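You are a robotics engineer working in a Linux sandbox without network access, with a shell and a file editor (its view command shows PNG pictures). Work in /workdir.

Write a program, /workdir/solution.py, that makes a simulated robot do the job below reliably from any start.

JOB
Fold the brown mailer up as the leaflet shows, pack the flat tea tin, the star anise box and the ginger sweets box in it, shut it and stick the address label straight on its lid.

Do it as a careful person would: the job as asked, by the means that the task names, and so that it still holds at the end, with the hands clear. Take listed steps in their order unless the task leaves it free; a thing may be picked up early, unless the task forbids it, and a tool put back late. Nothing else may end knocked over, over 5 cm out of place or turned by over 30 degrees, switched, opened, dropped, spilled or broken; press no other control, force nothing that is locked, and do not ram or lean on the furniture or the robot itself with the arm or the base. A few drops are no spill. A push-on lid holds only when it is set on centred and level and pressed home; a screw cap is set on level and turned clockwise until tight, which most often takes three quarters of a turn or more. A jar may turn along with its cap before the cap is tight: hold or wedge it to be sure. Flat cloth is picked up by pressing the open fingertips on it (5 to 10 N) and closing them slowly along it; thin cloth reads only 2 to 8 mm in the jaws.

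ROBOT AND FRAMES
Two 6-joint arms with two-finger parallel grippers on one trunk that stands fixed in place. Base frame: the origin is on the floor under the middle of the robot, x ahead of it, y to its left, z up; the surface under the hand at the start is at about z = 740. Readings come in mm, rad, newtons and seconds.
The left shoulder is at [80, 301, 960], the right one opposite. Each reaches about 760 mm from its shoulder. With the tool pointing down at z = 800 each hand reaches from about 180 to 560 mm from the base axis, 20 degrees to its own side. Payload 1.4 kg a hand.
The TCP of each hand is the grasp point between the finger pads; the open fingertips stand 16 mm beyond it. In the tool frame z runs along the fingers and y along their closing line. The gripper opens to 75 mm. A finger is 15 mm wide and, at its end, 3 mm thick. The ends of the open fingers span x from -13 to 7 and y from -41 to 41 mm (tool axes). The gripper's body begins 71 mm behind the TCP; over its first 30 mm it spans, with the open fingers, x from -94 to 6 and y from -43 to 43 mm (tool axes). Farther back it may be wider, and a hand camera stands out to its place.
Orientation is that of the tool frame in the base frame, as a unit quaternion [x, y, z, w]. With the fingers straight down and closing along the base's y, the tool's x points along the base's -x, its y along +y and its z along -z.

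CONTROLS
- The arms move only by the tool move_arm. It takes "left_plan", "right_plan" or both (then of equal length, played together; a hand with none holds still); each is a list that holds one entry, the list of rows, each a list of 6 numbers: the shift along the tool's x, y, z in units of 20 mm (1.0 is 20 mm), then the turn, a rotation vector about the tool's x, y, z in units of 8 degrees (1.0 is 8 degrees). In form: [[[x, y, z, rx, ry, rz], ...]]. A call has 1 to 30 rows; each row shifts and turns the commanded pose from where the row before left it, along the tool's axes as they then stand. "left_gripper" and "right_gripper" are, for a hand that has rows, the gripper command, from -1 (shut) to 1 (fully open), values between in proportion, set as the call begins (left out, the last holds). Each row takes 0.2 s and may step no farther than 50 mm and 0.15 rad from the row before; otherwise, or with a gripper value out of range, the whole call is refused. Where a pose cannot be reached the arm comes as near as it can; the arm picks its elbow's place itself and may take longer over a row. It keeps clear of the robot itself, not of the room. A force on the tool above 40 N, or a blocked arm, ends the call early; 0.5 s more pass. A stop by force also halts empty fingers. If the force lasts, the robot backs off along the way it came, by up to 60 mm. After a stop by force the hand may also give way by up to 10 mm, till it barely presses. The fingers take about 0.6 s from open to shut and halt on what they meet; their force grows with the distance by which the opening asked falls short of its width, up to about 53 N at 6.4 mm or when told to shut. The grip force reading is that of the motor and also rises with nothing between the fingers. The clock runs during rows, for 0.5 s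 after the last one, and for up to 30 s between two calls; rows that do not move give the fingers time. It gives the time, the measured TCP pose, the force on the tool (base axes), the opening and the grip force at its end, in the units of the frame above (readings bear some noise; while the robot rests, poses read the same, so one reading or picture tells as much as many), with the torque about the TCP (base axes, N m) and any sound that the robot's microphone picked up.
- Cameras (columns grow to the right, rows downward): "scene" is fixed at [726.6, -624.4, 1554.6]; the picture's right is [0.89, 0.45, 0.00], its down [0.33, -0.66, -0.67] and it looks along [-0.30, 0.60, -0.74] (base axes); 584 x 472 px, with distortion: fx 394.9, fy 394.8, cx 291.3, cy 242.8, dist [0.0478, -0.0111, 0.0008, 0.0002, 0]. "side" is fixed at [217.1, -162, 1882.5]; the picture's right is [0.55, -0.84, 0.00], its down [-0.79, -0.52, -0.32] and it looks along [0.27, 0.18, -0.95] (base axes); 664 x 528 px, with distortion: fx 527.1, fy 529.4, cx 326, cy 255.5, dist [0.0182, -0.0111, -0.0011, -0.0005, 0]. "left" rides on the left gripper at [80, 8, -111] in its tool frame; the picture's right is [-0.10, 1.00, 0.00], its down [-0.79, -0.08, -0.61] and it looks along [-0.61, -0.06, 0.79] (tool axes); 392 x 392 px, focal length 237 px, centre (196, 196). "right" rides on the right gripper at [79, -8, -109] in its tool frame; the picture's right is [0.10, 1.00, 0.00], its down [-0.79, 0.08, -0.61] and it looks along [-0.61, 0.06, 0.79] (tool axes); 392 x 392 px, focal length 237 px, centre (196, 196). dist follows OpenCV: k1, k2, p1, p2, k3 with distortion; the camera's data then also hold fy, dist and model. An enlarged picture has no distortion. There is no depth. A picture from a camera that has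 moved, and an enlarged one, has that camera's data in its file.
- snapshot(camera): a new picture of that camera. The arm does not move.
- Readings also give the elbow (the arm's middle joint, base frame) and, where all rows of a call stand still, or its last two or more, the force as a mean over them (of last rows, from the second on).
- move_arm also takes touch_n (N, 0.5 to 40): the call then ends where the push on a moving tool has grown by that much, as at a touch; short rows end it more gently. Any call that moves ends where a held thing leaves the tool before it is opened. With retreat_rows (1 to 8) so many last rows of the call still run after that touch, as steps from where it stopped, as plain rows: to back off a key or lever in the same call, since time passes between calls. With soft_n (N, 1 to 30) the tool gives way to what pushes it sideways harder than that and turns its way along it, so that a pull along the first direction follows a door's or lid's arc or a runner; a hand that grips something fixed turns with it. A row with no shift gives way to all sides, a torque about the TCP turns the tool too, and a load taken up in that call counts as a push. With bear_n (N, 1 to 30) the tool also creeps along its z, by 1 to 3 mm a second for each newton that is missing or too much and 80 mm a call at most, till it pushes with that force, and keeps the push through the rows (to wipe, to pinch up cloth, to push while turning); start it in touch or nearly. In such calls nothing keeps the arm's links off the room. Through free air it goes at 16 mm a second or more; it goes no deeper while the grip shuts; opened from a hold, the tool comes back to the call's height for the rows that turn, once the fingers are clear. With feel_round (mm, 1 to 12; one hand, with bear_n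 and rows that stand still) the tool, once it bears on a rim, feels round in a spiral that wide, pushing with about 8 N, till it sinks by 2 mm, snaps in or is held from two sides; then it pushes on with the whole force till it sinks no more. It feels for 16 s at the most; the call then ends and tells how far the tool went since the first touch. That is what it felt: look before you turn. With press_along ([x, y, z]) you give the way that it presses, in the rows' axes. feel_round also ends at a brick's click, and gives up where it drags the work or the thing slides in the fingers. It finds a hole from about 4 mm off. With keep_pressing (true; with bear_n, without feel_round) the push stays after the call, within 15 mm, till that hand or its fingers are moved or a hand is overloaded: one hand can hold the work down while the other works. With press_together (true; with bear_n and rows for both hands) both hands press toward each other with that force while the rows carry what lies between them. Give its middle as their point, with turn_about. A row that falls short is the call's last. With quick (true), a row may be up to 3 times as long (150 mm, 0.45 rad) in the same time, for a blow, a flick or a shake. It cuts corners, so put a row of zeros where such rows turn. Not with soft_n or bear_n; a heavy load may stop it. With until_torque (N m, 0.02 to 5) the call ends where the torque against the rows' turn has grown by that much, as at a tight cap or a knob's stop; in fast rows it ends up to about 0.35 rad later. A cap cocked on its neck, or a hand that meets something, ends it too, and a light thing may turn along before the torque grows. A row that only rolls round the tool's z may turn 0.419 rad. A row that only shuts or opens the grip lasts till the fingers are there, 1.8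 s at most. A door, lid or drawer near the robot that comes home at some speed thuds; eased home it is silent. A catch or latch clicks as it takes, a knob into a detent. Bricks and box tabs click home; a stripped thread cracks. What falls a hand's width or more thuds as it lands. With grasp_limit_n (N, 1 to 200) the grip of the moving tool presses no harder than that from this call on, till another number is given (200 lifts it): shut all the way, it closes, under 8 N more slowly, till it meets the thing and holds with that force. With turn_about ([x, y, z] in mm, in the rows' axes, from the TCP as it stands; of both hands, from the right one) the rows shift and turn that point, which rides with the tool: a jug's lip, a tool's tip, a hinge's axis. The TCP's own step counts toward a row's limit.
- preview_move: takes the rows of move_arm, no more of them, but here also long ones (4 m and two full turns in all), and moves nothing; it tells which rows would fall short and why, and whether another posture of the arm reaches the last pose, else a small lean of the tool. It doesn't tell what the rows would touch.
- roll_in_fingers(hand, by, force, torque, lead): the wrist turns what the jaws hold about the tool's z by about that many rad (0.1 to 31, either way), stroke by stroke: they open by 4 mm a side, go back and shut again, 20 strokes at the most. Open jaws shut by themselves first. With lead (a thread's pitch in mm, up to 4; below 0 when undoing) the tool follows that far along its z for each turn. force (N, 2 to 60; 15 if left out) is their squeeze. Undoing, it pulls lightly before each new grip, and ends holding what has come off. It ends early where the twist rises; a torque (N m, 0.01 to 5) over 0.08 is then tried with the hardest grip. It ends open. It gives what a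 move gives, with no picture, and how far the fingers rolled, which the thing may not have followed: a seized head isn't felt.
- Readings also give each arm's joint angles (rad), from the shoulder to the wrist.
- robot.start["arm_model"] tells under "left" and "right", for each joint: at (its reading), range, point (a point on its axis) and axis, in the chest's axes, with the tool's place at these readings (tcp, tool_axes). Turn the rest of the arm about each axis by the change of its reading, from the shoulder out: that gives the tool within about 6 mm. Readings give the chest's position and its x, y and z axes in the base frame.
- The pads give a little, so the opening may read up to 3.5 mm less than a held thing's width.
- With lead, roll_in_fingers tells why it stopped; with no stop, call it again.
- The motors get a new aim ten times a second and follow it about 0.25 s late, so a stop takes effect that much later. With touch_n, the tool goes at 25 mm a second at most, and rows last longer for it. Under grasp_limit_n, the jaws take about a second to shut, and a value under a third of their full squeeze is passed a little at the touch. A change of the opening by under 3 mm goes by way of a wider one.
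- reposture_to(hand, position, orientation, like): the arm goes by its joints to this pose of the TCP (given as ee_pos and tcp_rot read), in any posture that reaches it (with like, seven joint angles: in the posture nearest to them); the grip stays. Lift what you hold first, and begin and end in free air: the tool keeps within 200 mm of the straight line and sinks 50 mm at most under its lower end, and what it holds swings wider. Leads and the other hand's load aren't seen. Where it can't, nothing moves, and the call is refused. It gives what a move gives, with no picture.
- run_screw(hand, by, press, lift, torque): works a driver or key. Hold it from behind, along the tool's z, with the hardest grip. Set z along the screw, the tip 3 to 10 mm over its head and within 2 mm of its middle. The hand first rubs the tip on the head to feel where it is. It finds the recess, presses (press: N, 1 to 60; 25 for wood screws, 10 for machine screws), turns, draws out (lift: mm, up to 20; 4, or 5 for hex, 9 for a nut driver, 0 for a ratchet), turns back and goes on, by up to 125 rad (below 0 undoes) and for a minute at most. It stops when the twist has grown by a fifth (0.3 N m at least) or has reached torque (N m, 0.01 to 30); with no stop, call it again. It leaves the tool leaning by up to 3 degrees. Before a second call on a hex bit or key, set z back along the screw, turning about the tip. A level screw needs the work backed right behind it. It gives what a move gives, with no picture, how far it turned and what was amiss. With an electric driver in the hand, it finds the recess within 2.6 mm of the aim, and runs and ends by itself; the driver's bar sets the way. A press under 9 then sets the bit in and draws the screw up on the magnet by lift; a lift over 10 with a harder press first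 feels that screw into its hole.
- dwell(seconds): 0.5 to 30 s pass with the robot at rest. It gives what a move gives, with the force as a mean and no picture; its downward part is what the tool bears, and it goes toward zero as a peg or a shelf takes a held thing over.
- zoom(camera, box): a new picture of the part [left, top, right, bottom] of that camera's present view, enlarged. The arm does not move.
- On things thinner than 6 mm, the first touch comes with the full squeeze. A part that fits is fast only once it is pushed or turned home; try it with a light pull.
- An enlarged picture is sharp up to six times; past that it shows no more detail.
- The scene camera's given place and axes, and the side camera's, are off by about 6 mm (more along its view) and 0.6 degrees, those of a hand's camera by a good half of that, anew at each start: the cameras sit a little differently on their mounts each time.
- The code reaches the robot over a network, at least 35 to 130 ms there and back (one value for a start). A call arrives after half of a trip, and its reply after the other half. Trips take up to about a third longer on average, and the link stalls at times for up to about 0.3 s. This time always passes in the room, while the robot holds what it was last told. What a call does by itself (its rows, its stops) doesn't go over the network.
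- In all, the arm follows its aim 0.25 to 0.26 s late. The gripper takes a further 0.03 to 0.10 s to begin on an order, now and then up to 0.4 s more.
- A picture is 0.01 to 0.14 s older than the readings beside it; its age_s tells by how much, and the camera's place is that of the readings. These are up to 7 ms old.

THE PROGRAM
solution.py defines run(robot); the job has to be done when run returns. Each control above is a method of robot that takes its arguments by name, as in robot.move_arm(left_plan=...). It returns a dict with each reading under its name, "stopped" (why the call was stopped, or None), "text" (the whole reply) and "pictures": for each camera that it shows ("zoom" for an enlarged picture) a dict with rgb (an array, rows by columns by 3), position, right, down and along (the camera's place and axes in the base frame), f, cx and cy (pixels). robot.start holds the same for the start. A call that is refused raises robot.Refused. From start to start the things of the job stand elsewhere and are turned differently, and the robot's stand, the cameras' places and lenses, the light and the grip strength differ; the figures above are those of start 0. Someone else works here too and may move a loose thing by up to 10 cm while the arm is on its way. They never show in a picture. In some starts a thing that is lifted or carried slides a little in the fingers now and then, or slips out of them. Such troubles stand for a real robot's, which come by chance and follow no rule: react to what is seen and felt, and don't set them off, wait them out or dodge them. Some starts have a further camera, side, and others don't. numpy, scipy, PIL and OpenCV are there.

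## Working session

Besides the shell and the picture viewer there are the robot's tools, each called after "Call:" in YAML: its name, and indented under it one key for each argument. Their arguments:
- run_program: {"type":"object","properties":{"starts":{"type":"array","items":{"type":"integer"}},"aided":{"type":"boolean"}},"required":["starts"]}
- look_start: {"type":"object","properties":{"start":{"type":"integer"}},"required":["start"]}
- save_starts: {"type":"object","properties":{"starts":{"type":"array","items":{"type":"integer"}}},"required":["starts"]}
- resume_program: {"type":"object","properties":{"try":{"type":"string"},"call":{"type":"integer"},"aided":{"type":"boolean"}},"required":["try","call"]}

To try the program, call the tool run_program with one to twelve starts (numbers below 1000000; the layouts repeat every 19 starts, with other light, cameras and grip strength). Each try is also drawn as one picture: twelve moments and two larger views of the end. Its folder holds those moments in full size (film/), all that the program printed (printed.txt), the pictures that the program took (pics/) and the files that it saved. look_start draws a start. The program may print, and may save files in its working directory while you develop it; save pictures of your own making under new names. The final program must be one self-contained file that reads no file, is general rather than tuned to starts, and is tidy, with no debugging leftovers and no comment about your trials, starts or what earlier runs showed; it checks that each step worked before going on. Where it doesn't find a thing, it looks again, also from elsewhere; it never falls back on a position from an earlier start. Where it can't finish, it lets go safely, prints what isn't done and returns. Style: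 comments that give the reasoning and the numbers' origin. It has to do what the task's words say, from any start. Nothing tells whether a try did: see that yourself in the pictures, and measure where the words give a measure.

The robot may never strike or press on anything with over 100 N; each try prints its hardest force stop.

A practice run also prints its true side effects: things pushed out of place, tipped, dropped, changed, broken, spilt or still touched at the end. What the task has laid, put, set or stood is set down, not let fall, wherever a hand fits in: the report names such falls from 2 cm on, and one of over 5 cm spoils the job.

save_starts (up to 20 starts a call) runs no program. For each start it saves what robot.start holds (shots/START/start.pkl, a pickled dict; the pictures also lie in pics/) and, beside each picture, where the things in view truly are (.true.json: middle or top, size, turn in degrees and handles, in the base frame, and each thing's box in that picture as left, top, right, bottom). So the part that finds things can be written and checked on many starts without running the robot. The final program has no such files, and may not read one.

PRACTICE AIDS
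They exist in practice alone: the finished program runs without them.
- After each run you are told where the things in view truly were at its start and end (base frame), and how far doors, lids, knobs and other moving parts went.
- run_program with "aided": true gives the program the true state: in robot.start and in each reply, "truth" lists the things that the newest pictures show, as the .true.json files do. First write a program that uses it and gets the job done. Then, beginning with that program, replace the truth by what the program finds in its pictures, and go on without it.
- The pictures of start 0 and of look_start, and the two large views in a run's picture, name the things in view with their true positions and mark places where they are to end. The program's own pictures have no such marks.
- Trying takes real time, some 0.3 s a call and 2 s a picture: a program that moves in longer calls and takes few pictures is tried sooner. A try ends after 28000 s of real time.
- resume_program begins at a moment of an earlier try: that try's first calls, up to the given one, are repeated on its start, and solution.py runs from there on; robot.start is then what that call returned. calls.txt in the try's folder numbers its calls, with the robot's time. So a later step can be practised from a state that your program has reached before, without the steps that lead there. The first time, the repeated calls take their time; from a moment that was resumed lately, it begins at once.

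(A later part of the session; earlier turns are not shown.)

```bash
cd /workdir; cat src/65_goods.py; cat src/75_lid.py
```

```text
# ---------------------------------------------------------------- the goods

# The fingers' taper keeps them from the side walls, so two goods lie side by side and the third goes on top of them.
# The second has a choice of spots, to leave a finger's room beside the first wherever that has come to lie.
PACKED = {"flat tea tin": [(29, 0, CARD)], "star anise box": [(x, 0, CARD) for x in (-32, -35, -38, -41, -45)],
          "ginger sweets box": [(-3, 0, CARD + 17)]}


def good_grasp(tilt, cant):
    """Across the width, leaning by tilt toward the camera's side, the lowest fingertip corner 2.5 mm over the base."""
    height = 2.5 + 5 * abs(np.sin(np.radians(tilt))) + 33 * abs(np.sin(np.radians(cant)))
    return pose(height * Z) @ turn(Y, cant) @ hand((0, 0, 0), toward(90, tilt - 90), -Y)


GRASPS, GRASP_COSTS = map(np.array, zip(*[(turn(Z, end) @ good_grasp(tilt, cant), abs(cant) / 3)
                                          for tilt in (-30, -15, 0, 15, 27, 33, 45)
                                          for cant in (0, -5, 5) for end in (0, 180)]))


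def lengthwise(spot):
    """A good's pose at this spot with its length toward the left arm, which is the easiest to grasp."""
    return level_pose(*spot, heading(spot - ARM_BASE["left"]) + 90)


class Packer(Hands):
    """The goods lie on the left, so the left hand deals with them."""

    def grasp_costs(self, name, T, slack):
        """The cost of each grasp of a good at T, the jaws wider than it by slack."""
        obstacles = self.obstacles("left")
        obstacles.pop(name, None)
        arm = self.arms["left"]
        # A closer look may show the good to lie a little farther out.
        farther = pose(18 * toward(heading(T[:3, 3] - ARM_BASE["left"]))) @ T
        stretched = arm.joints(farther @ GRASPS)[0][:, 2] < ELBOW_CRANK + 0.2
        out_of_reach = stretched | (arm.joints(pose(50 * Z) @ T @ GRASPS)[1] < 2)
        return strain(arm, T @ GRASPS, GOODS[name][0] + slack, obstacles, ["table", "floor"]) + 99 * out_of_reach

    def spot_good(self, name, near, reach):
        """Look for a good with the left hand's camera from where that is. Tells whether it is there."""
        view = self.hand_view("left")
        for wall in ("front", "left wall", "right wall", "back") if self.locked else ():
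            frame = self.place @ folded(self.angles)[wall]
            # A wall that shows its outer face hides part of the box, and its rim would pass for the good's edge.
            if apply(inverse(frame), view.camera[:3, 3])[2] < 0 and self.in_box(near):
                view.hide_behind(apply(frame, [(*corner, CARD) for corner in PANELS[wall][3]]))
        T, shares = LOOKS[name].seek([view], near[:2, 3] - reach, near[:2, 3] + reach, z=near[2, 3])
        note("found", name, T, shares)
        found = shares[0] > (0.2 if self.in_box(T) else 0.35)
        if found:
            self.things[name] = T @ turn(Z, 180 * (gap(T, near)[1] > 90))
        return found

    def draw_near(self, name):
        """Slide a good within reach under the fingertips. Pressed at its near end, it trails lengthwise."""
        side, T, base = "left", self.things[name], ARM_BASE["left"] + TABLE_Z * Z
        obstacles = [o for other, o in self.obstacles(side).items() if other not in (name, "table")]
        shifts = np.array([d * toward(a) for d in range(40, 241, 40) for a in range(0, 360, 12)])
        track = T[:3, 3] + np.linspace(0.2, 1, 9)[:, None, None] * shifts
        crowded = np.maximum(58 - np.min([o.distance(track) for o in obstacles], 0), 0)
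        costs = ((np.linalg.norm(track[-1] - base, axis=1) - 450) / 60) ** 2 + np.linalg.norm(shifts, axis=1) / 200
        costs += np.mean(crowded ** 2, 0) / 20 + 9 * ~self.on_table(track[-1])
        shift = shifts[min(np.argsort(costs)[:25],
                           key=lambda i: costs[i] + self.grasp_costs(name, lengthwise(track[-1, i]), 18).min())]
        inset = GOODS[name] / 2 - 9
        tip = apply(T, (*np.clip(T[:3, :3].T @ shift, -inset, inset)[:2], GOODS[name][2]))
        # Only the pads' ends grip well enough, and they touch only where the fingers dip by over 45 degrees.
        steep = STANCES[STANCES[:, 2, 2] < -0.75]
        steep = np.r_[steep, [hand(tip, toward(a, -49), edge)[:3, :3] for a in range(-40, 41, 10) for edge in (Y, -Y, Z)]]
        ways = np.stack([pose(tip + v - steep @ TIP, steep) for v in (25 * Z, 0 * Z, shift, shift + 25 * Z)], 1)
        way = self.best(side, ways, 0, "reach the " + name, [name, "table"], 2 * steep[:, 2] @ unit((0.36, 0, 1)))
        self.travel(side, way[0], opening=0)
        self.go(side, way[1], pressing(side, way[1], -9 * Z), step=6)
        self.go(side, *(pressing(side, T, 5 * unit(shift) - 10 * Z) for T in way[1:3]), way[2], way[3], step=10, swing=3)
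        self.things[name] = pose(shift) @ T
        self.find_again(name, pose(shift / 2) @ T)

    def take(self, name, goals):
        """Grasp a good such that it can be set down at one of these poses. Returns that pose and the grasp."""
        side, width = "left", GOODS[name][0]
        goals = np.array([goal @ turn(Z, end) for goal in goals for end in (0, 180)])
        at_goals = np.array([self.grasp_costs(name, goal, 6) for goal in goals]) + GRASP_COSTS
        self.checked(side, [at_goals.min()], f"set the {name} down")
        for _ in range(7):
            T = self.things[name]
            costs = at_goals + self.grasp_costs(name, T, 18)
            if costs.min() > at_goals.min() + 5 and not self.in_box(T):
                self.draw_near(name)
                continue
            i, j = np.unravel_index(costs.argmin(), costs.shape)
            self.travel(side, pose(50 * Z) @ T @ GRASPS[j], opening=75)
            if not self.spot_good(name, T, 110) or not within(T, self.things[name], 30, 30):
                self.find_again(name, T)
            elif within(T, self.things[name], 8, 8):
                grasp = self.things[name] @ GRASPS[j]
                self.go(side, pose(25 * Z) @ grasp, grasp, opening=width + 18, step=10)
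                self.set_opening(side, 0, grasp_limit_n=30)
                self.go(side, pose(25 * Z) @ grasp, step=10)
                note("gripped", side)
                if self.holds(name):
                    return goals[i], GRASPS[j]
                self.go(side, pose(50 * Z) @ grasp, opening=75, grasp_limit_n=200)
        raise Trouble(f"the {name} could not be picked up")

    def holds(self, name):
        """The pads give, so the opening reads up to 3.5 mm less than the good's width."""
        return -5 < self.arms["left"].opening - GOODS[name][0] < 3

    def in_box(self, T):
        return bool(self.locked) and all(abs(spot_of(inverse(self.place) @ T)[:2]) < (80, 50))

    def transfer(self, name, goals, rise):
        """Take a good to whichever of these poses suits the arm best, coming down on it from rise mm above."""
        side = "left"
        for _ in range(6):
            goal, grasp = self.take(name, goals)
            del self.things[name]
            self.carrying = name
            self.go(side, pose(20 * Z) @ self.arms[side].goal)
            while self.holds(name):
                self.travel(side, pose(rise * Z) @ goal @ grasp, margin=30)
                before = self.place
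                if self.in_box(goal):
                    self.look(busy=side)
                goal, *goals = self.place @ inverse(before) @ np.array([goal, *goals])
                if within(before, self.place, 6, 3):
                    break
            if self.holds(name):
                self.go(side, *(pose(z * Z) @ goal @ grasp for z in (rise, 10, 4, -1)), step=14)
                self.set_opening(side, GOODS[name][0] + 7, grasp_limit_n=200)
                note("set", side)
                self.go(side, pose(rise * Z) @ goal @ grasp)
            self.carrying = None
            if not self.spot_good(name, goal, 54):
                self.find_again(name, goal)
            T = self.things[name]
            # A good that lies askew in the box is left there if the fingers have no room round it.
            if within(T, goal, 11, 14) or self.in_box(T) and self.grasp_costs(name, T, 18).min() > 5:
                return
        raise Trouble(f"the {name} did not get to its place")

    def set_down(self):
        """Lower the good in the hand onto whatever is under it, and let it go."""
        side, arm = "left", self.arms["left"]
        x, y, z = apply(arm.pose, TIP)
        self.go(side, pose((TABLE_Z - z) * Z) @ arm.pose, step=8, touch_n=8)
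        self.set_opening(side, arm.opening + 10, grasp_limit_n=200)
        self.go(side, pose(50 * Z) @ arm.goal)
        self.things[self.carrying], self.carrying = level_pose(x, y, TABLE_Z, heading(arm.pose[:3, 1])), None

    def find_again(self, name, near):
        """Look for a good from high above where it should be, and then all over the table."""
        if self.in_box(near):
            self.aim_camera("left", self.place[:3, 3], apply(self.place, (-30, -80, 290)))
            found = any(self.spot_good(name, self.place @ pose(z * Z), 70) for z in (CARD + 17, CARD))
        else:
            for _ in range(3):
                target = near[:3, 3]
                self.aim_camera("left", target, target + 280 * Z + 0.4 * (ARM_BASE["left"] - target) * (1, 1, 0))
                found = self.spot_good(name, near, 160)
                # What is found at the edge of the search may be only a part of it.
                if not found or gap(near, self.things[name])[0] < 110:
                    break
                near = self.things[name]
        if not found:
            self.survey("left", [name])

    def crowding(self, points):
        """By how many mm the feeder and the leaflet come too near to these points."""
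        return sum(max(22 - obstacle(name, T).distance(points).min(), 0)
                   for name, T in self.things.items() if name not in GOODS)

    def slide_plan(self, goal):
        """The places through which the flat blank is slid to a goal, and the points that its edge passes."""
        middle = pose(65 * Y)
        start, end = self.place @ middle, goal @ middle
        fewest = 1 + int(max(np.divide(gap(start, end), (130, 40))))
        plans = []
        for n, x, y, delay in itertools.product(range(fewest, fewest + 3), (-30, 0, 30), (-40, 0, 40, 80), (1, 0.7, 1.4)):
            stops = [pose(blend(start, end, t)[:3, 3] + np.array([x, y, 0]) * (0 < t < 1),
                          blend(start, end, t ** delay)[:3, :3])
                     @ inverse(middle) for t in np.linspace(0, 1, n + 1)]
            legs = list(zip(stops, stops[1:]))
            swept = np.concatenate([apply(blend(*leg, u), BLANK_EDGE[0][::5]) for leg in legs for u in (0.25, 0.5, 0.75, 1)])
            cost = n + np.hypot(x, y) / 100 + sum(max(*np.divide(gap(*leg), (150, 42)), 1) - 1 for leg in legs) * 8
            plans.append((cost + self.crowding(swept) / 4, stops[1:], swept))
        return min(plans, key=lambda plan: plan[0])[1:]

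    def clear_table(self, swept, goal):
        """Set aside the goods that the blank would run into, that would hinder a hand, or that are hard to reach."""
        passing, lying = cKDTree(swept), cKDTree(apply(goal, BLANK_EDGE[0]))
        base = ARM_BASE["left"] + TABLE_Z * Z

        def leeway(spots):
            return np.minimum(passing.query(spots)[0] - 62, lying.query(spots)[0] - 100)

        grid = np.array([(x, y, TABLE_Z) for x in range(280, 620, 20) for y in range(380, 700, 20)])
        free = (abs(np.linalg.norm(grid - base, axis=1) - 435) < 125) & (leeway(grid) > 8)
        grid = grid[free & np.all([self.on_table(grid + 45 * toward(a)) for a in range(0, 360, 45)], 0)]
        for name in sorted(GOODS, key=lambda name: np.linalg.norm(self.things[name][:3, 3] - base)):
            T = self.things[name]
            if leeway(T[:3, 3]) < 0 or np.linalg.norm(T[:3, 3] - base) > 590 or self.grasp_costs(name, T, 18).min() > 3:
                apart = cKDTree([self.things[other][:3, 3] for other in GOODS if other != name]).query(grid)[0]
                spots = grid[np.argsort(grid[:, 1] + 0.3 * grid[:, 0] + 20 * np.maximum(108 - apart, 0))[:4]]
                self.transfer(name, [lengthwise(spot) for spot in spots], 50)

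    def lay_out(self):
        """Bring the blank to the work place, far enough out for a hand to get between the slab and its front edge."""
        goal = min((pose((14, y, 0)) @ WORK_PLACE for y in range(-15, 50, 8)),
                   key=lambda T: self.crowding(apply(T, BLANK_EDGE[0])))
        for attempt in range(14):
            stops, swept = self.slide_plan(goal)
            self.clear_table(swept, goal)
            if within(self.place, goal, max(9, 1.3 * attempt), max(4, 0.6 * attempt)):
                return
            for stop in stops:
                self.drag(stop)
                if not within(self.place, stop, 30, 12):
                    break
        raise Trouble("the blank did not slide to the work place")


# ---------------------------------------------------------------- shutting the lid

class Closer(Folder):
    """Shuts the lid: its wings and its flap have to go inside the walls."""

    def push_wing(self, side, end):
        wing = side + " wing"
        states = [self.bent()] + [self.bent(**{wing: a, "lid": self.angles["lid"] + 7 * np.cos(np.radians(a))})
                                  for a in np.linspace(self.angles.get(wing, 0) + 10, end, 11)]
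        self.crease(side, wing, [(SIGN[side] * 132, 188)], states, (3.5, 4.5))

    def bend_flap(self, side):
        """Pinch the flap and turn it forward. The wrist doesn't go far enough for that, so the lid is leant back too."""
        s = SIGN[side]
        grips = [hand((s * x, 282, CARD / 2), toward(-90 - s * lean), flip * X)
                 for x in (35, 50) for lean in range(25, 62, 6) for flip in (1, -1)]
        self.bend_pinched(side, "flap", grips, {"lid": -27, "flap": 101}, {"lid": -5, "flap": 58}, 4)

    def turn_wings_in(self, end):
        """A wing has to come to rest at 83 degrees or more, or it lands on the side wall's rim."""
        for side in ("right", "left"):
            self.grip_front(OTHER[side], [self.bent(flap=75)] * (side == "left"))
            if not within(self.place, PACK_PLACE, 25, 8):
                self.carry(OTHER[side], [PACK_PLACE])
            self.push_wing(side, end)
            self.ensure(side + " wing", 74, self.push_wing, side, end + 4, wish=84)

    def tuck(self, side):
        """Catch the flap and the lid as a wedge between the fingertips, lower it into the box and press the lid shut."""
        s, arm, lid, rest = SIGN[side], self.arms[side], self.angles["lid"], self.angles["flap"]

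        def behind_flap(a, opening, tilt):
            on_flap = spin(0, np.radians(a)) @ (0, np.interp(a, (90, 126), (51, 47)), -CARD / 2)
            return (0, 242.8, CARD / 2) + on_flap - spin(0, np.radians(-tilt)) @ Z * opening

        # Each stage: the angles of lid and flap, the opening, the hand's tilt off the lid and its outer fingertip.
        wedge = behind_flap(126, 42, 20)
        catch = [(lid, max(a, rest), 62, 0, behind_flap(a, 62, 0)) for a in (rest - 14, max(60, rest - 8), 85, 107, 124)]
        catch += [(max(lid, 5), 126, 50, 10, behind_flap(126, 50, 10)), (max(lid, 10), 126, 46, 20, wedge)]
        # The flap is squeezed no more than it needs: what spring it keeps is what holds the lid shut.
        lower = [(a, 126, opening, 20, wedge) for a, opening in ((20, 46), (36, 46), (52, 45), (68, 43)) if a > lid]
        on_lid = wedge * (1, 1, 0)
        release = [(a, 110, opening, dip + a - 90, on_lid)
                   for a, opening, dip in ((70, 45, 58), (72, 51, 68), (74, 58, 76), (77, 68, 80))]
        stages = catch + lower + release + [(a, 180 - a, 68, a - 10, on_lid) for a in (84, 90)]
        # Pulled by the lid, the back comes upright. By then the other hand is out of the way.
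        backs = np.interp([stage[0] for stage in stages], (10, 20), (self.angles["back"], 90))
        states = [(*self.bent(lid=a, flap=b, back=backs[k]), k >= len(catch)) for k, (a, b, *_) in enumerate(stages)]
        choices = [(lean, flip) for lean in (20, 30, 40, 47) for flip in (1, -1)]
        ways = [[self.place @ folded(angles)["lid"] @ pose(tip) @ turn(X, -tilt)
                 @ hand((0, 0, opening / 2), toward(-90 - s * lean), flip * X)
                 for (_, angles, _), (_, _, opening, tilt, tip) in zip(states, stages)] for lean, flip in choices]
        way = self.best(side, ways, [stage[2] for stage in stages], "tuck the flap in", ("flap", "lid"),
                        [c[0] / 40 for c in choices], states)
        self.travel(side, way[0], opening=62)
        way = inverse(self.place) @ way
        for k, (angle, _, opening, *_) in list(enumerate(stages))[1:]:
            if k == len(catch):
                if not self.wedged(side, catch[-1][0]):
                    return self.leave_wedge(side, catch[-1][0], 60)
                self.chock(OTHER[side], self.place @ way[k::2])
            T, frame = self.place @ way[k], self.place @ folded(states[k][1])["lid"]
            push = -4 * Z if k < len(catch) else 4 * frame[:3, 2] - np.interp(angle, (20, 60), (5, 0)) * frame[:3, 1]
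            aim = pressing(side, T, push)
            # The call ends early where the flap slips off the finger, as it is meant to.
            if not self.go(side, aim, opening=opening, step=8, swing=5):
                self.go(side, aim, opening=opening)
            note("swept" if k in (2, 4, 6, 8, 10, 12, 14) else "lid", side)
            # The lid's spring keeps the fingers 6 to 11 mm above their aim; a wing that rides on its rim, 17 or more.
            if angle == release[0][0] and apply(arm.pose, TIP)[2] - apply(aim, TIP)[2] > 14.5:
                self.go(side, *self.place @ way[k - 1:len(catch) - 2:-1], step=8, swing=5)
                self.leave_wedge(side, 15, 80)
                return self.turn_wings_in(148)
        self.go(side, *(pressing(side, T, -force * Z) for force in (8, 14)), step=4)
        self.call("dwell", seconds=CREEP)
        self.go(side, T, pose(10 * Z) @ T, step=3)
        self.go(side, pose(70 * Z) @ T, opening=75)
        self.let_go(OTHER[side])
        self.angles["back"] = 90.0
        self.look({"lid": 90, "flap": 90})

    def wedged(self, side, lid):
        """Take the other hand out of the lid's way, and tell by its camera whether this one has caught the flap."""
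        self.let_go(OTHER[side])
        self.look({"lid": lid, "flap": 125}, busy=side)
        return self.angles["flap"] > 100

    def chock(self, side, passing):
        """Set the fingertips against the foot of the front wall, clear of the other hand in the poses that it is to pass.

        The lid's crease is stiffer than the box's grip on the table, so the box would slide along with the lid.
        """
        poses, cost = touch_poses(self.place @ folded({"front": 90})["front"], "front", (SIGN[side] * 15, -72), OUTER)
        obstacles = {**self.obstacles(side), **{k: Balls(*arm_balls(OTHER[side], T, 68)) for k, T in enumerate(passing)}}
        cost[cost < 9] += strain(self.arms[side], poses[cost < 9], 0, obstacles, ("front", "floor", "table"))
        T = poses[np.argmin(cost)]
        note("chock", stance(T), cost.min().round(1))
        if cost.min() < 9:
            self.approach(side, T)
            self.holding[side] = 0, [(self.clear_of(side, T) - T)[:3, 3]]

    def leave_wedge(self, side, lid, flap):
        """Let go of the lid, which should spring back to these angles."""
        self.holding[side] = 75, [-100 * self.arms[side].pose[:3, 2]]
        self.let_go(side)
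        self.let_go(OTHER[side])
        self.look({"lid": lid, "flap": flap})

    def press_lid(self, side):
        """Press a lid home whose flap is already in the box."""
        states = [self.bent(lid=a, flap=180 - a) for a in np.linspace(self.angles["lid"], 92, 4)]
        self.sweep(side, [(0, 215)], states, (8, 20))
        self.look({"lid": 90, "flap": 90})
```

```bash
cd /workdir; cat src/70_fold.py src/78_label.py
```

```text
# ---------------------------------------------------------------- folding the tray

LOCKED_SIDE = {"front ear": 90.0, "back ear": 90.0, "wall": 90.0, "rim": 83.0, "liner": 97.0}


class Folder(Packer):
    """Folds the tray. A crease keeps two thirds of its bend, so it is taken to 140 or 150 degrees to rest near 90."""

    def ensure(self, name, least, step, *arguments, wish=0.0):
        """Repeat a step till this crease is seen at the least angle that will do, and up to twice for the one wished."""
        for goal in (wish, wish, 0, 0):
            if self.angles[name] < max(least, goal):
                step(*arguments)
        if self.angles[name] < least:
            raise Trouble(f"the {name} would not stay folded")

    def tipped(self, panel, angles):
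        """The state in which a panel next to the floor stays flat on the table and all the rest rises."""
        angles = {**self.angles, **angles}
        return self.place @ inverse(folded(angles)[panel]), angles

    def lift_wing(self, side):
        """Get a fingertip under the flat blank, at a wing of the lid."""
        s, wing = SIGN[side], side + " wing"
        for overtravel in (10, 12, 8, 14, 10, 12):
            self.hold(OTHER[side], "lid", [(-s * x, 195) for x in (0, 25, 50)], force=16)
            self.pry_wing(side, s, overtravel)
            self.look({wing: 12})
            if self.angles[wing] > 7.5:
                choices = [(skew, dip, flip) for skew in range(-36, 37, 6) for dip in (31, 35, 39) for flip in (1, -1)]
                ways = [[self.place @ hand((s * x, 197, z), toward(90 + s * 90 + skew, -dip), flip * toward(skew + 90))
                         for x, z in ((160, 15), (152, 2.2), (132, 2.2))] for skew, dip, flip in choices]
                way = self.best(side, ways, 0, "get under the wing", [wing, "table"],
                                [(c[0] / 30) ** 2 + c[1] / 5 for c in choices])
                self.travel(side, way[0], opening=0)
                self.go(side, *way[1:], step=7)
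                return
        raise Trouble("no edge of the blank came off the table")

    def start_front(self, side):
        """Hold the front down and lift all the rest by a wing, which puts a first bend in the front's crease."""
        s, wing = SIGN[side], side + " wing"
        self.lift_wing(side)
        sag = {wing: self.angles[wing] + 5, "lid": 3, "back": 6}
        states = [self.bent()] + [self.tipped("front", {**sag, "front": a}) for a in range(0, 56, 5)]
        states[1:1] = [self.bent(**{name: (a + self.angles.get(name, 0)) / 2 for name, a in sag.items()})]
        self.hold(OTHER[side], "front", [(s * 30, -80)], states)
        self.sweep(side, [(s * x, 197) for x in (134, 128, 122, 116)], states, (1.5, 1.8), back_to=4,
                   start=self.arms[side].goal)
        self.look({"front": 15}, lying="front")

    def start_back(self, side):
        """Held down by its bent front, the blank stands up like a seesaw, and a finger gets under its far end."""
        s = SIGN[side]
        if self.angles["front"] >= 10:
            self.place, self.angles = self.tipped("front", {})
            self.hold(OTHER[side], "front", [(s * 30, -80)])
            self.look({"front": 15}, lying="front")
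        self.ensure("front", 10, self.start_front, side)
        flat = self.place @ folded(self.angles)["front"]
        rising = [(flat, {**self.angles, "back": a}) for a in (12, 20, 30)]
        self.approach(side, self.stroke(side, 3 * [(s * 62, 256)], rising)[0])
        self.let_go(OTHER[side])
        self.place = flat
        self.angles.update(front=self.angles["front"] + 6, back=0.0, lid=0.0)
        self.push_back(side, 105, start=self.arms[side].goal)

    def push_back(self, side, end, start=None):
        """Push the back to the angle end: by the flap for its long lever, and past upright by the back itself."""
        s, rest = SIGN[side], self.angles["back"]
        states = [self.bent(back=max(rest, 12))] + [self.bent(back=a, lid=8) for a in np.linspace(rest + 12, end, 10)]
        panel, spot = ("floor", (-s * 40, -10)) if end < 120 else (OTHER[side] + " wall", (-s * 135, -25))
        if end > 100:
            self.hold(OTHER[side], panel, [spot], states, force=18 if end < 120 else 22, lean=45)
        spots = [(s * 62, np.interp(angles["back"], (106, 135), (256, 116))) for _, angles in states]
        # On a slippery table the box dodges the push, so a second full push is harder by what the first fell short.
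        shortfall = np.clip(85 - rest, 0, 8) * (self.farthest.get("back", 0) > 120)
        self.crease(side, "back", spots, states, (1.5, 2.4 if end < 120 else 11 + 0.7 * shortfall), start=start)

    def push_front(self, side, end):
        """Push the front to the angle end. A full push takes it over the floor, so then a side wall is held instead."""
        s = SIGN[side]
        states = [self.bent(front=a) for a in np.linspace(self.angles["front"], end, 8)]
        if end < 120:
            self.hold(OTHER[side], "floor", [(-s * 25, -10)], states, force=20, lean=45)
            self.crease(side, "front", [(s * 68, y) for y in (-123, -120, -118)], states, (6, 8))
        else:
            self.hold(OTHER[side], OTHER[side] + " wall", [(-s * 102, 25)], states, force=20, lean=45)
            self.crease(side, "front", [(-s * 5, -112)], states, (2, 12))

    def crease(self, side, name, spots, states, push, start=None):
        """Bend the named crease through these states, let it spring back and see where it rests."""
        end = states[-1][1][name]
        # A short stroke is not held, and so sets like one that is 14 degrees shorter.
        self.farthest[name] = max(self.farthest.get(name, 0), end if end > 120 else end - 14)
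        rest = min(springs_back_to(self.farthest[name]), end)
        back_to = sum(angles[name] < rest - 6 for _, angles in states[1:])
        self.sweep(side, spots, states, push, back_to, wait=CREEP * (end > 120), start=start)
        self.look({name: rest})

    def push_ear(self, side, wall, end):
        s, t, ear = SIGN[side], 1 if wall == "back" else -1, f"{side} {wall} ear"
        # The path rises as if the wall leant outward: an ear that is pressed down jams on the floor.
        leans = self.angles[wall], min(self.angles[wall], 71 if wall == "back" else 85)
        # An ear that a hand has brushed may stand farther out than is seen.
        first = self.angles[ear] - 8
        states = [self.bent(**{ear: a, wall: np.interp(a, (0, 35), leans)})
                  for a in (first, *np.linspace(first + 12, end, 11))]
        self.crease(side, ear, [(s * 134, t * 83)], states, (2.5, 3.3))

    def grip_front(self, side, later=()):
        """Pinch the front wall upright, with room for the mailer's later states too."""
        choices = [(x, a, s) for x in (30, 45) for a in range(-40, 56, 5) for s in (1, -1)]
        # In the packed box the fingertips stay above the goods.
        height = 44 if self.locked else 36
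        grasps = [pose((SIGN[side] * x, -59.1, height)) @ turn(Y, SIGN[side] * a) @ hand((0, 0, 0), -Z, s * X)
                  for x, a, s in choices]
        self.park(OTHER[side])
        for _ in range(3):
            self.let_go(side)
            states = [(place, {**angles, "front": 90}) for place, angles in (self.bent(), *later)]
            T = self.best(side, [[place @ G for place, _ in states] for G in grasps], 4, "hold the front wall", ["front"],
                          [((a - 45) / 14) ** 2 for _, a, _ in choices], states)[0]
            outward = pose(-35 * np.cos(np.radians(self.angles["front"])) * self.place[:3, 1])
            self.travel(side, pose(55 * Z) @ outward @ T, opening=44)
            self.holding[side] = 22, [30 * Z - 40 * T[:3, 2]]
            if self.go(side, outward @ T, T, step=12) and self.pinch(side):
                return self.look({"front": 90})
            self.let_go(side)
            self.look({"front": 85})
        raise Trouble("the front wall could not be pinched")

    def pinch(self, side):
        """Shut the fingers, and tell whether one thickness of card is between them; it reads about 2 mm."""
        self.set_opening(side, 0, grasp_limit_n=200)
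        note("pinch", side)
        return 0.8 < self.arms[side].opening < 6

    def bend_pinched(self, side, panel, grips, far, rest, push):
        """Pinch a panel in the best of these grips, take the creases to the angles far, and ease them back to rest."""
        def between(a, b, n):
            return [self.bent(**{name: a[name] + t * (b[name] - a[name]) for name in far}) for t in np.linspace(0, 1, n)]

        states = [self.bent(), *between(self.angles, far, 8), *between(far, rest, 3), self.bent(**rest)]
        frames = [place @ folded(angles)[panel] for place, angles in states]
        ways = [[F @ grip @ pose(-42 * Z * (k in (0, len(frames) - 1))) for k, F in enumerate(frames)] for grip in grips]
        way = self.best(side, ways, 10, "bend the " + panel, [panel], states=states)
        self.travel(side, way[0], opening=40)
        if self.go(side, way[1], step=12) and self.pinch(side):
            self.go(side, *(pressing(side, T, push * self.place[:3, 1]) for T in way[2:9]), step=8, swing=5)
            note("swept", side)
            self.call("dwell", seconds=CREEP)
            self.go(side, *way[10:12], step=10)
        self.set_opening(side, 30)
        self.go(side, self.arms[side].goal @ pose(-42 * Z))
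        self.look(rest)

    def square_back(self, side):
        """Stand the back upright by one wing of its lid, and take the bend out of that wing."""
        s, wing = SIGN[side], side + " wing"
        grips = [hand((s * 108, 190, CARD / 2), toward(-90 - s * lean), flip * X)
                 for lean in range(15, 66, 10) for flip in (1, -1)]
        self.bend_pinched(side, wing, grips, {"back": 92, "lid": -2, wing: -22}, {"back": 87, "lid": 1, wing: -2}, -1)

    def fold_ears(self, side):
        """Turn one side's ears in. Then tilt the box onto that side, which bends its wall up off the table."""
        s = SIGN[side]
        tilts = [WORK_PLACE @ pose(-1.2 * s * a * X) @ turn(Y, s * a, (s * 93.3, 0, 0)) for a in (0, 20, 40, 20, 0)]
        self.grip_front(OTHER[side], [(place, self.angles) for place in tilts])
        if self.angles[OTHER[side] + " back ear"] < 45:
            # While no ear props the back wall, a fresh crease pushes it over; a short stroke loosens the crease.
            self.ensure(side + " back ear", 5, self.push_ear, side, "back", 58)
        for wall in ("back", "front"):
            self.ensure(f"{side} {wall} ear", 68, self.push_ear, side, wall, 138)
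        self.ensure(side + " wall", 8, self.carry, OTHER[side], tilts, {side + " wall": 13})

    def raise_side(self, side):
        """Stand a side wall up once, so that it springs back no farther than the open jaws can get under it."""
        s, wall, rim, liner = SIGN[side], side + " wall", side + " rim", side + " liner"
        states = [self.bent(**{wall: a}) for a in np.linspace(self.angles[wall], 92, 7)]
        self.crease(side, wall, [(s * 222, -10)], states, (1.5, 2.2))

    def roll(self, side, opening, leans):
        """Stand a side wall up and turn its liner inward with one of the open fingers. Returns the poses of the stages.

        leans gives, for each turn of the liner against the wall, how far the hand leans outward.
        """
        s, wall, rim, liner = SIGN[side], side + " wall", side + " rim", side + " liner"
        # Once stood up, a wall rests at 36 degrees or more. A finger aimed any lower would meet the table.
        rest, curl = max(self.angles[wall], 36), self.angles.get(rim, 0) + self.angles.get(liner, 0)
        lean = np.interp(curl, list(leans), list(leans.values()))
        stages = [(w, curl, max(lean + (90 - w) / 4, 90 - w - curl)) for w in (rest - 5, (rest + 90) / 2, 90)]
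        stages += [(90, a, out) for a, out in leans.items() if a > curl + 5]
        states = [self.bent(**{wall: w, rim: 0.6 * a, liner: 0.4 * a}) for w, a, _ in stages]
        frames = [folded(angles)[liner] for _, angles in states]
        # While the wall is low, the liner's edge rests on the finger's tapering back and the tip stands off.
        tips = [pose(apply(F, (s * 211, 0.3 * (90 - w), -0.45 * max(105 - w - a - out, 0)))) @ turn(Y, s * out)
                for F, (w, a, out) in zip(frames, stages)]
        choices = [(y, lean, flip) for y in (-16, -6, 4) for lean in (18, 25, 32, 39) for flip in (1, -1)]
        ways = [[self.place @ T @ pose((s * opening / 2, y, 0)) @ turn(X, lean) @ hand((0, 0, 0), -Z, flip * Y)
                 for T in tips]
                for y, lean, flip in choices]
        way = self.best(side, ways, opening, "roll the liner over", (wall, rim, liner), [abs(c[0]) / 30 for c in choices],
                        states)
        self.travel(side, way[0] @ pose(-20 * Z), opening=opening)
        self.go(side, *way[:3], step=8, swing=4)
        for T, F in zip(way[3:], frames[3:]):
            self.go(side, pressing(side, T, 6 * (self.place @ F)[:3, 2]), step=8, swing=4)
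            note("roll", side)
        return way

    def roll_liner(self, side):
        """Roll a liner over the ears and squeeze it to its wall till both tabs click. The hand stays astride it."""
        s = SIGN[side]
        upright = self.roll(side, 60, {20: 42, 50: 33, 70: 28, 90: 22, 108: 12, 122: 0})[-1][:3, :3]

        def astride(opening, z):
            return pose(apply(self.place, (s * (95 - opening / 2), -6, z)) - upright @ TIP, upright)

        self.heard = ""
        for opening, z in ((43, 50), (34, 42), (25, 34), (19, 27), (14, 21), (0, 16)):
            self.go(side, pressing(side, astride(max(opening, 9), z), -5 * Z), opening=opening, step=4, grasp_limit_n=15)
            note("roll", side)
        # The liner's edge now stands on the floor. Each squeeze lifts it and brings it nearer, till a wipe sets the tabs in.
        for squeeze in (12, 17, 21, 25, 28, 30):
            if self.heard.count("click") < 2:
                self.go(side, astride(16, 18), opening=16)
                self.go(side, astride(12, 30))
                self.go(side, astride(9, 30), opening=0, grasp_limit_n=squeeze)
                note("squeezed", side)
                self.go(side, pressing(side, astride(9, 20), -min(squeeze, 22) * Z), step=3)
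                note("wiped", side)
        locked = self.heard.count("click") >= 2
        self.go(side, astride(9, 20), opening=24 if locked else 60, grasp_limit_n=200)
        self.holding[side] = 22 * locked, [65 * Z]
        if locked:
            self.locked.update({f"{side} {name}": a for name, a in LOCKED_SIDE.items()})
            self.angles.update(self.locked)
        else:
            self.let_go(side)
            self.look({side + " wall": 70, side + " rim": 65, side + " liner": 45})

    def carry(self, side, places, expected={}):
        """Lift the box by the wall that this hand pinches, and take it through these places."""
        for _ in range(3):
            way = [pose(6 * Z) @ self.place, pose(6 * Z) @ places[0], *places] @ inverse(self.place) @ self.arms[side].goal
            arrived = self.go(side, *way, step=12, swing=5)
            if not arrived:
                self.go(side, way[-1], step=8, swing=4)
            # The box may have turned in the fingers. With the grip eased it settles flat on the table.
            self.set_opening(side, self.arms[side].opening + 7)
            self.set_opening(side, 0)
            self.place = places[-1]
            self.look(expected)
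            if self.arms[side].opening < 0.8:
                self.grip_front(side, [(place, self.angles) for place in places])
            elif arrived:
                return


# ---------------------------------------------------------------- the label

# Where the leaflet's view from above has it.
LABEL_ON_LID = pose((20, 0, 70.5))
HOVER = pose(25 * Z)
# The jaws pinch the end that juts out of the feeder. That end stays straight, and the paper bends 18 mm farther on.
LABEL_PINCH, LABEL_BEND = -33.0, -15.0


def label_pinch(tilt, skew, flip):
    """The hand's pose in the frame of a label that lies flat but for its pinched end."""
    return turn(X, -tilt, LABEL_BEND * Y) @ hand(LABEL_PINCH * Y, toward(90 + skew), flip * X)


def label_raised(slope):
    """The shift of the pinched end when the label stands on its far edge at this slope."""
    return pose((LABEL_SIZE[1] / 2 - LABEL_BEND) * (Y + toward(-90, slope)))


def label_slope(pinch):
    """The label hangs 7 degrees steeper than the jaws."""
    return np.degrees(np.arccos(abs(pinch[2, 1]))) + 7


class Labeller(Closer):
    """The feeder stands on the right, so the right hand brings the label while the left one watches and presses."""

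    def spot_feeder(self):
        """Look at the feeder from close by, and tell whether the label is on it."""
        side, near = "right", self.things["feeder"] @ LABEL_ON_FEEDER
        view = self.watch(side, near[:3, 3], near[:3, 3] + 215 * Z + 95 * unit((ARM_BASE[side] - near[:3, 3]) * (1, 1, 0)))
        *spot, yaw = spot_of(near)
        T, shares = LOOKS["feeder"].seek([view], np.add(spot, -110), np.add(spot, 110), (yaw - 60, yaw + 60))
        note("found", "feeder", T, shares)
        if shares[0] > 0.5:
            self.things["feeder"] = T
        return shares[0] > 0.5

    def label_offset(self, expected):
        """How the label lies off its expected pose, within its plane, as the left hand sees it; None if it doesn't."""
        for viewpoint in ((-10, 60, 230), (-70, 130, 270)):
            view = self.watch("left", expected[:3, 3], expected[:3, 3] + viewpoint)
            note("views", "label", [view])
            view.camera = pose(TABLE_Z * Z) @ inverse(expected) @ view.camera
            T, shares = LOOKS["label"].seek([view], (-32, -32), (32, 32), (-45, 46))
            note("label at", spot_of(T), shares * 100)
            if shares[0] > 0.4:
                return pose(-TABLE_Z * Z) @ T
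        return None

    def peel_label(self):
        """Peel the label off the feeder. Returns the hand's pose in its frame for laying it."""
        side, label, goal = "right", self.things["feeder"] @ LABEL_ON_FEEDER, self.place @ LABEL_ON_LID
        # The lower finger goes under the jutting end and raises it to the hand's tilt; only then do the jaws shut.
        openings = (32, 32, 24, 8, 0, 0, 0, 0)

        def way(take, lay, *grasp):
            T, upper, pinch = label_pinch(take, *grasp), toward(90, 90 - take), label_pinch(lay, *grasp)
            tip = apply(T, TIP)
            lower = [(0, -57, -7), (0, -33, -7), tip - 5 * Z, tip, tip + Z]
            poses = [label @ pose(at + opening / 2 * upper - tip) @ T for at, opening in zip(lower, openings)]
            hover = goal @ HOVER @ label_raised(label_slope(pinch))
            return poses + [label @ pose((0, 22, 75)) @ T, hover @ pinch, goal @ pinch]

        self.label_waits = False
        choices = list(itertools.product((40, 48, 56, 64), (22, 31, 40, 48), range(-24, 65, 8), (1, -1)))
        poses = self.best(side, [way(*choice) for choice in choices], openings, "take the label", ["lid", "feeder"],
                          [(skew / 60) ** 2 + abs(take - lay) / 80 + (lay > 40) for take, lay, skew, _ in choices])
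        self.travel(side, poses[0], opening=openings[0], margin=25)
        for T, opening in zip(poses[1:5], openings[1:]):
            self.go(side, T, opening=opening, step=7, grasp_limit_n=200)
        self.go(side, *(pose(z * Z + z * z / 250 * label[:3, 1]) @ poses[4] for z in (10, 25, 45)), poses[5], step=6)
        note("label", side)
        return inverse(goal) @ poses[-1]

    def hover_label(self, pinch):
        """Hold the label over its place on the lid. Returns the pose at which it should then hang."""
        hover, slope = self.place @ LABEL_ON_LID @ HOVER, label_slope(pinch)
        # It hangs up to 75 mm below the fingers, and would take the box along if it touched its side.
        low_air = block(pose(TABLE_Z * Z), (200, -1000, 0), (1000, 1000, 115))
        self.travel("right", hover @ label_raised(slope) @ pinch, margin=40, avoid={"low air": low_air})
        return hover @ turn(X, -slope, LABEL_SIZE[1] / 2 * Y)

    def fetch_label(self):
        """Bring the label over the lid, and return how it has shifted in the fingers."""
        for _ in range(4):
            if self.on_label is None:
                if not self.spot_feeder():
                    self.survey("right", ["feeder"])
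                    self.spot_feeder()
                self.on_label = self.peel_label()
            self.look(busy="right")
            offset = self.label_offset(self.hover_label(self.on_label))
            if offset is not None:
                return offset
            self.park("left")
            if not self.spot_feeder():
                break
            self.on_label = None
        raise Trouble("the label is not in the fingers")

    def lay_label(self):
        """Once the box is seen to lie still, set the label's far edge on the lid, lower the rest and let go."""
        side, offset, pinch = "right", self.fetch_label(), self.on_label
        for _ in range(4):
            if self.stayed(6, 3, busy=side):
                break
            self.hover_label(pinch)
        aim = self.place @ LABEL_ON_LID @ inverse(offset)
        self.go(side, aim @ HOVER @ label_raised(label_slope(pinch)) @ pinch)
        self.go(side, *(aim @ label_raised(a) @ pinch for a in np.linspace(label_slope(pinch), 1, 6)), step=6)
        # The other hand pins it while the finger is drawn off the glue. If it can't, the glue alone has to hold it.
        with suppress(Trouble):
            self.dab(OTHER[side], self.place @ LABEL_ON_LID, [(0, 32), (0, 12), (0, -6)])
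        self.go(side, aim @ pose(-4 * Y) @ pinch, opening=9)
        self.go(side, aim @ pose((0, -20, -4)) @ pinch, aim @ pose((0, -45, 5)) @ pinch, step=6)

    def press_label(self):
        """Press the label on all over, and see that it lies straight."""
        self.park("right")
        for _ in range(3):
            self.dab("left", self.place @ LABEL_ON_LID, [(x, y) for y in (38, 20, 0, -22, -38) for x in (21, 0, -21)])
            self.let_go("left")
            if self.stayed(20, 10):
                break
        self.ensure("lid", 84, self.press_lid, "left", wish=87)
        offset = self.label_offset(self.place @ LABEL_ON_LID)
        self.park("left")
        if offset is None or not within(offset, np.eye(4), 15, 8):
            raise Trouble("the label does not lie straight on the lid")

    def dab(self, side, frame, spots):
        """Press on these spots one after another, and stay on the last. Wiping would drag the box along."""
        if side in self.holding:
            T = self.arms[side].pose
            self.go(side, T, pose(14 * Z) @ T)
        else:
            pressed = pose(apply(frame, (*spots[0], 0)) - STANCES @ TIP, STANCES)
            last = frame[:3, :2] @ np.subtract(spots[-1], spots[0])
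            above, T, _ = self.best(side, np.stack([pose(v) @ pressed for v in (25 * Z, 0 * Z, last)], 1), 0,
                                    "press the label", ["lid"], 3 * STANCES[:, 2, 2])
            self.travel(side, above, opening=0)
        path = []
        for spot in spots:
            T = pose(apply(frame, (*spot, 0)) - T[:3, :3] @ TIP, T[:3, :3])
            # The arm cuts corners, so it waits for a row above each spot.
            aloft = 2 * [pose(14 * Z) @ T]
            path += [*aloft, T, *3 * [pressing(side, T, -7 * Z)], T, *aloft]
        self.go(side, *path[:-3], step=22)
        self.holding[side] = 0, [0 * Z, 30 * Z]
```

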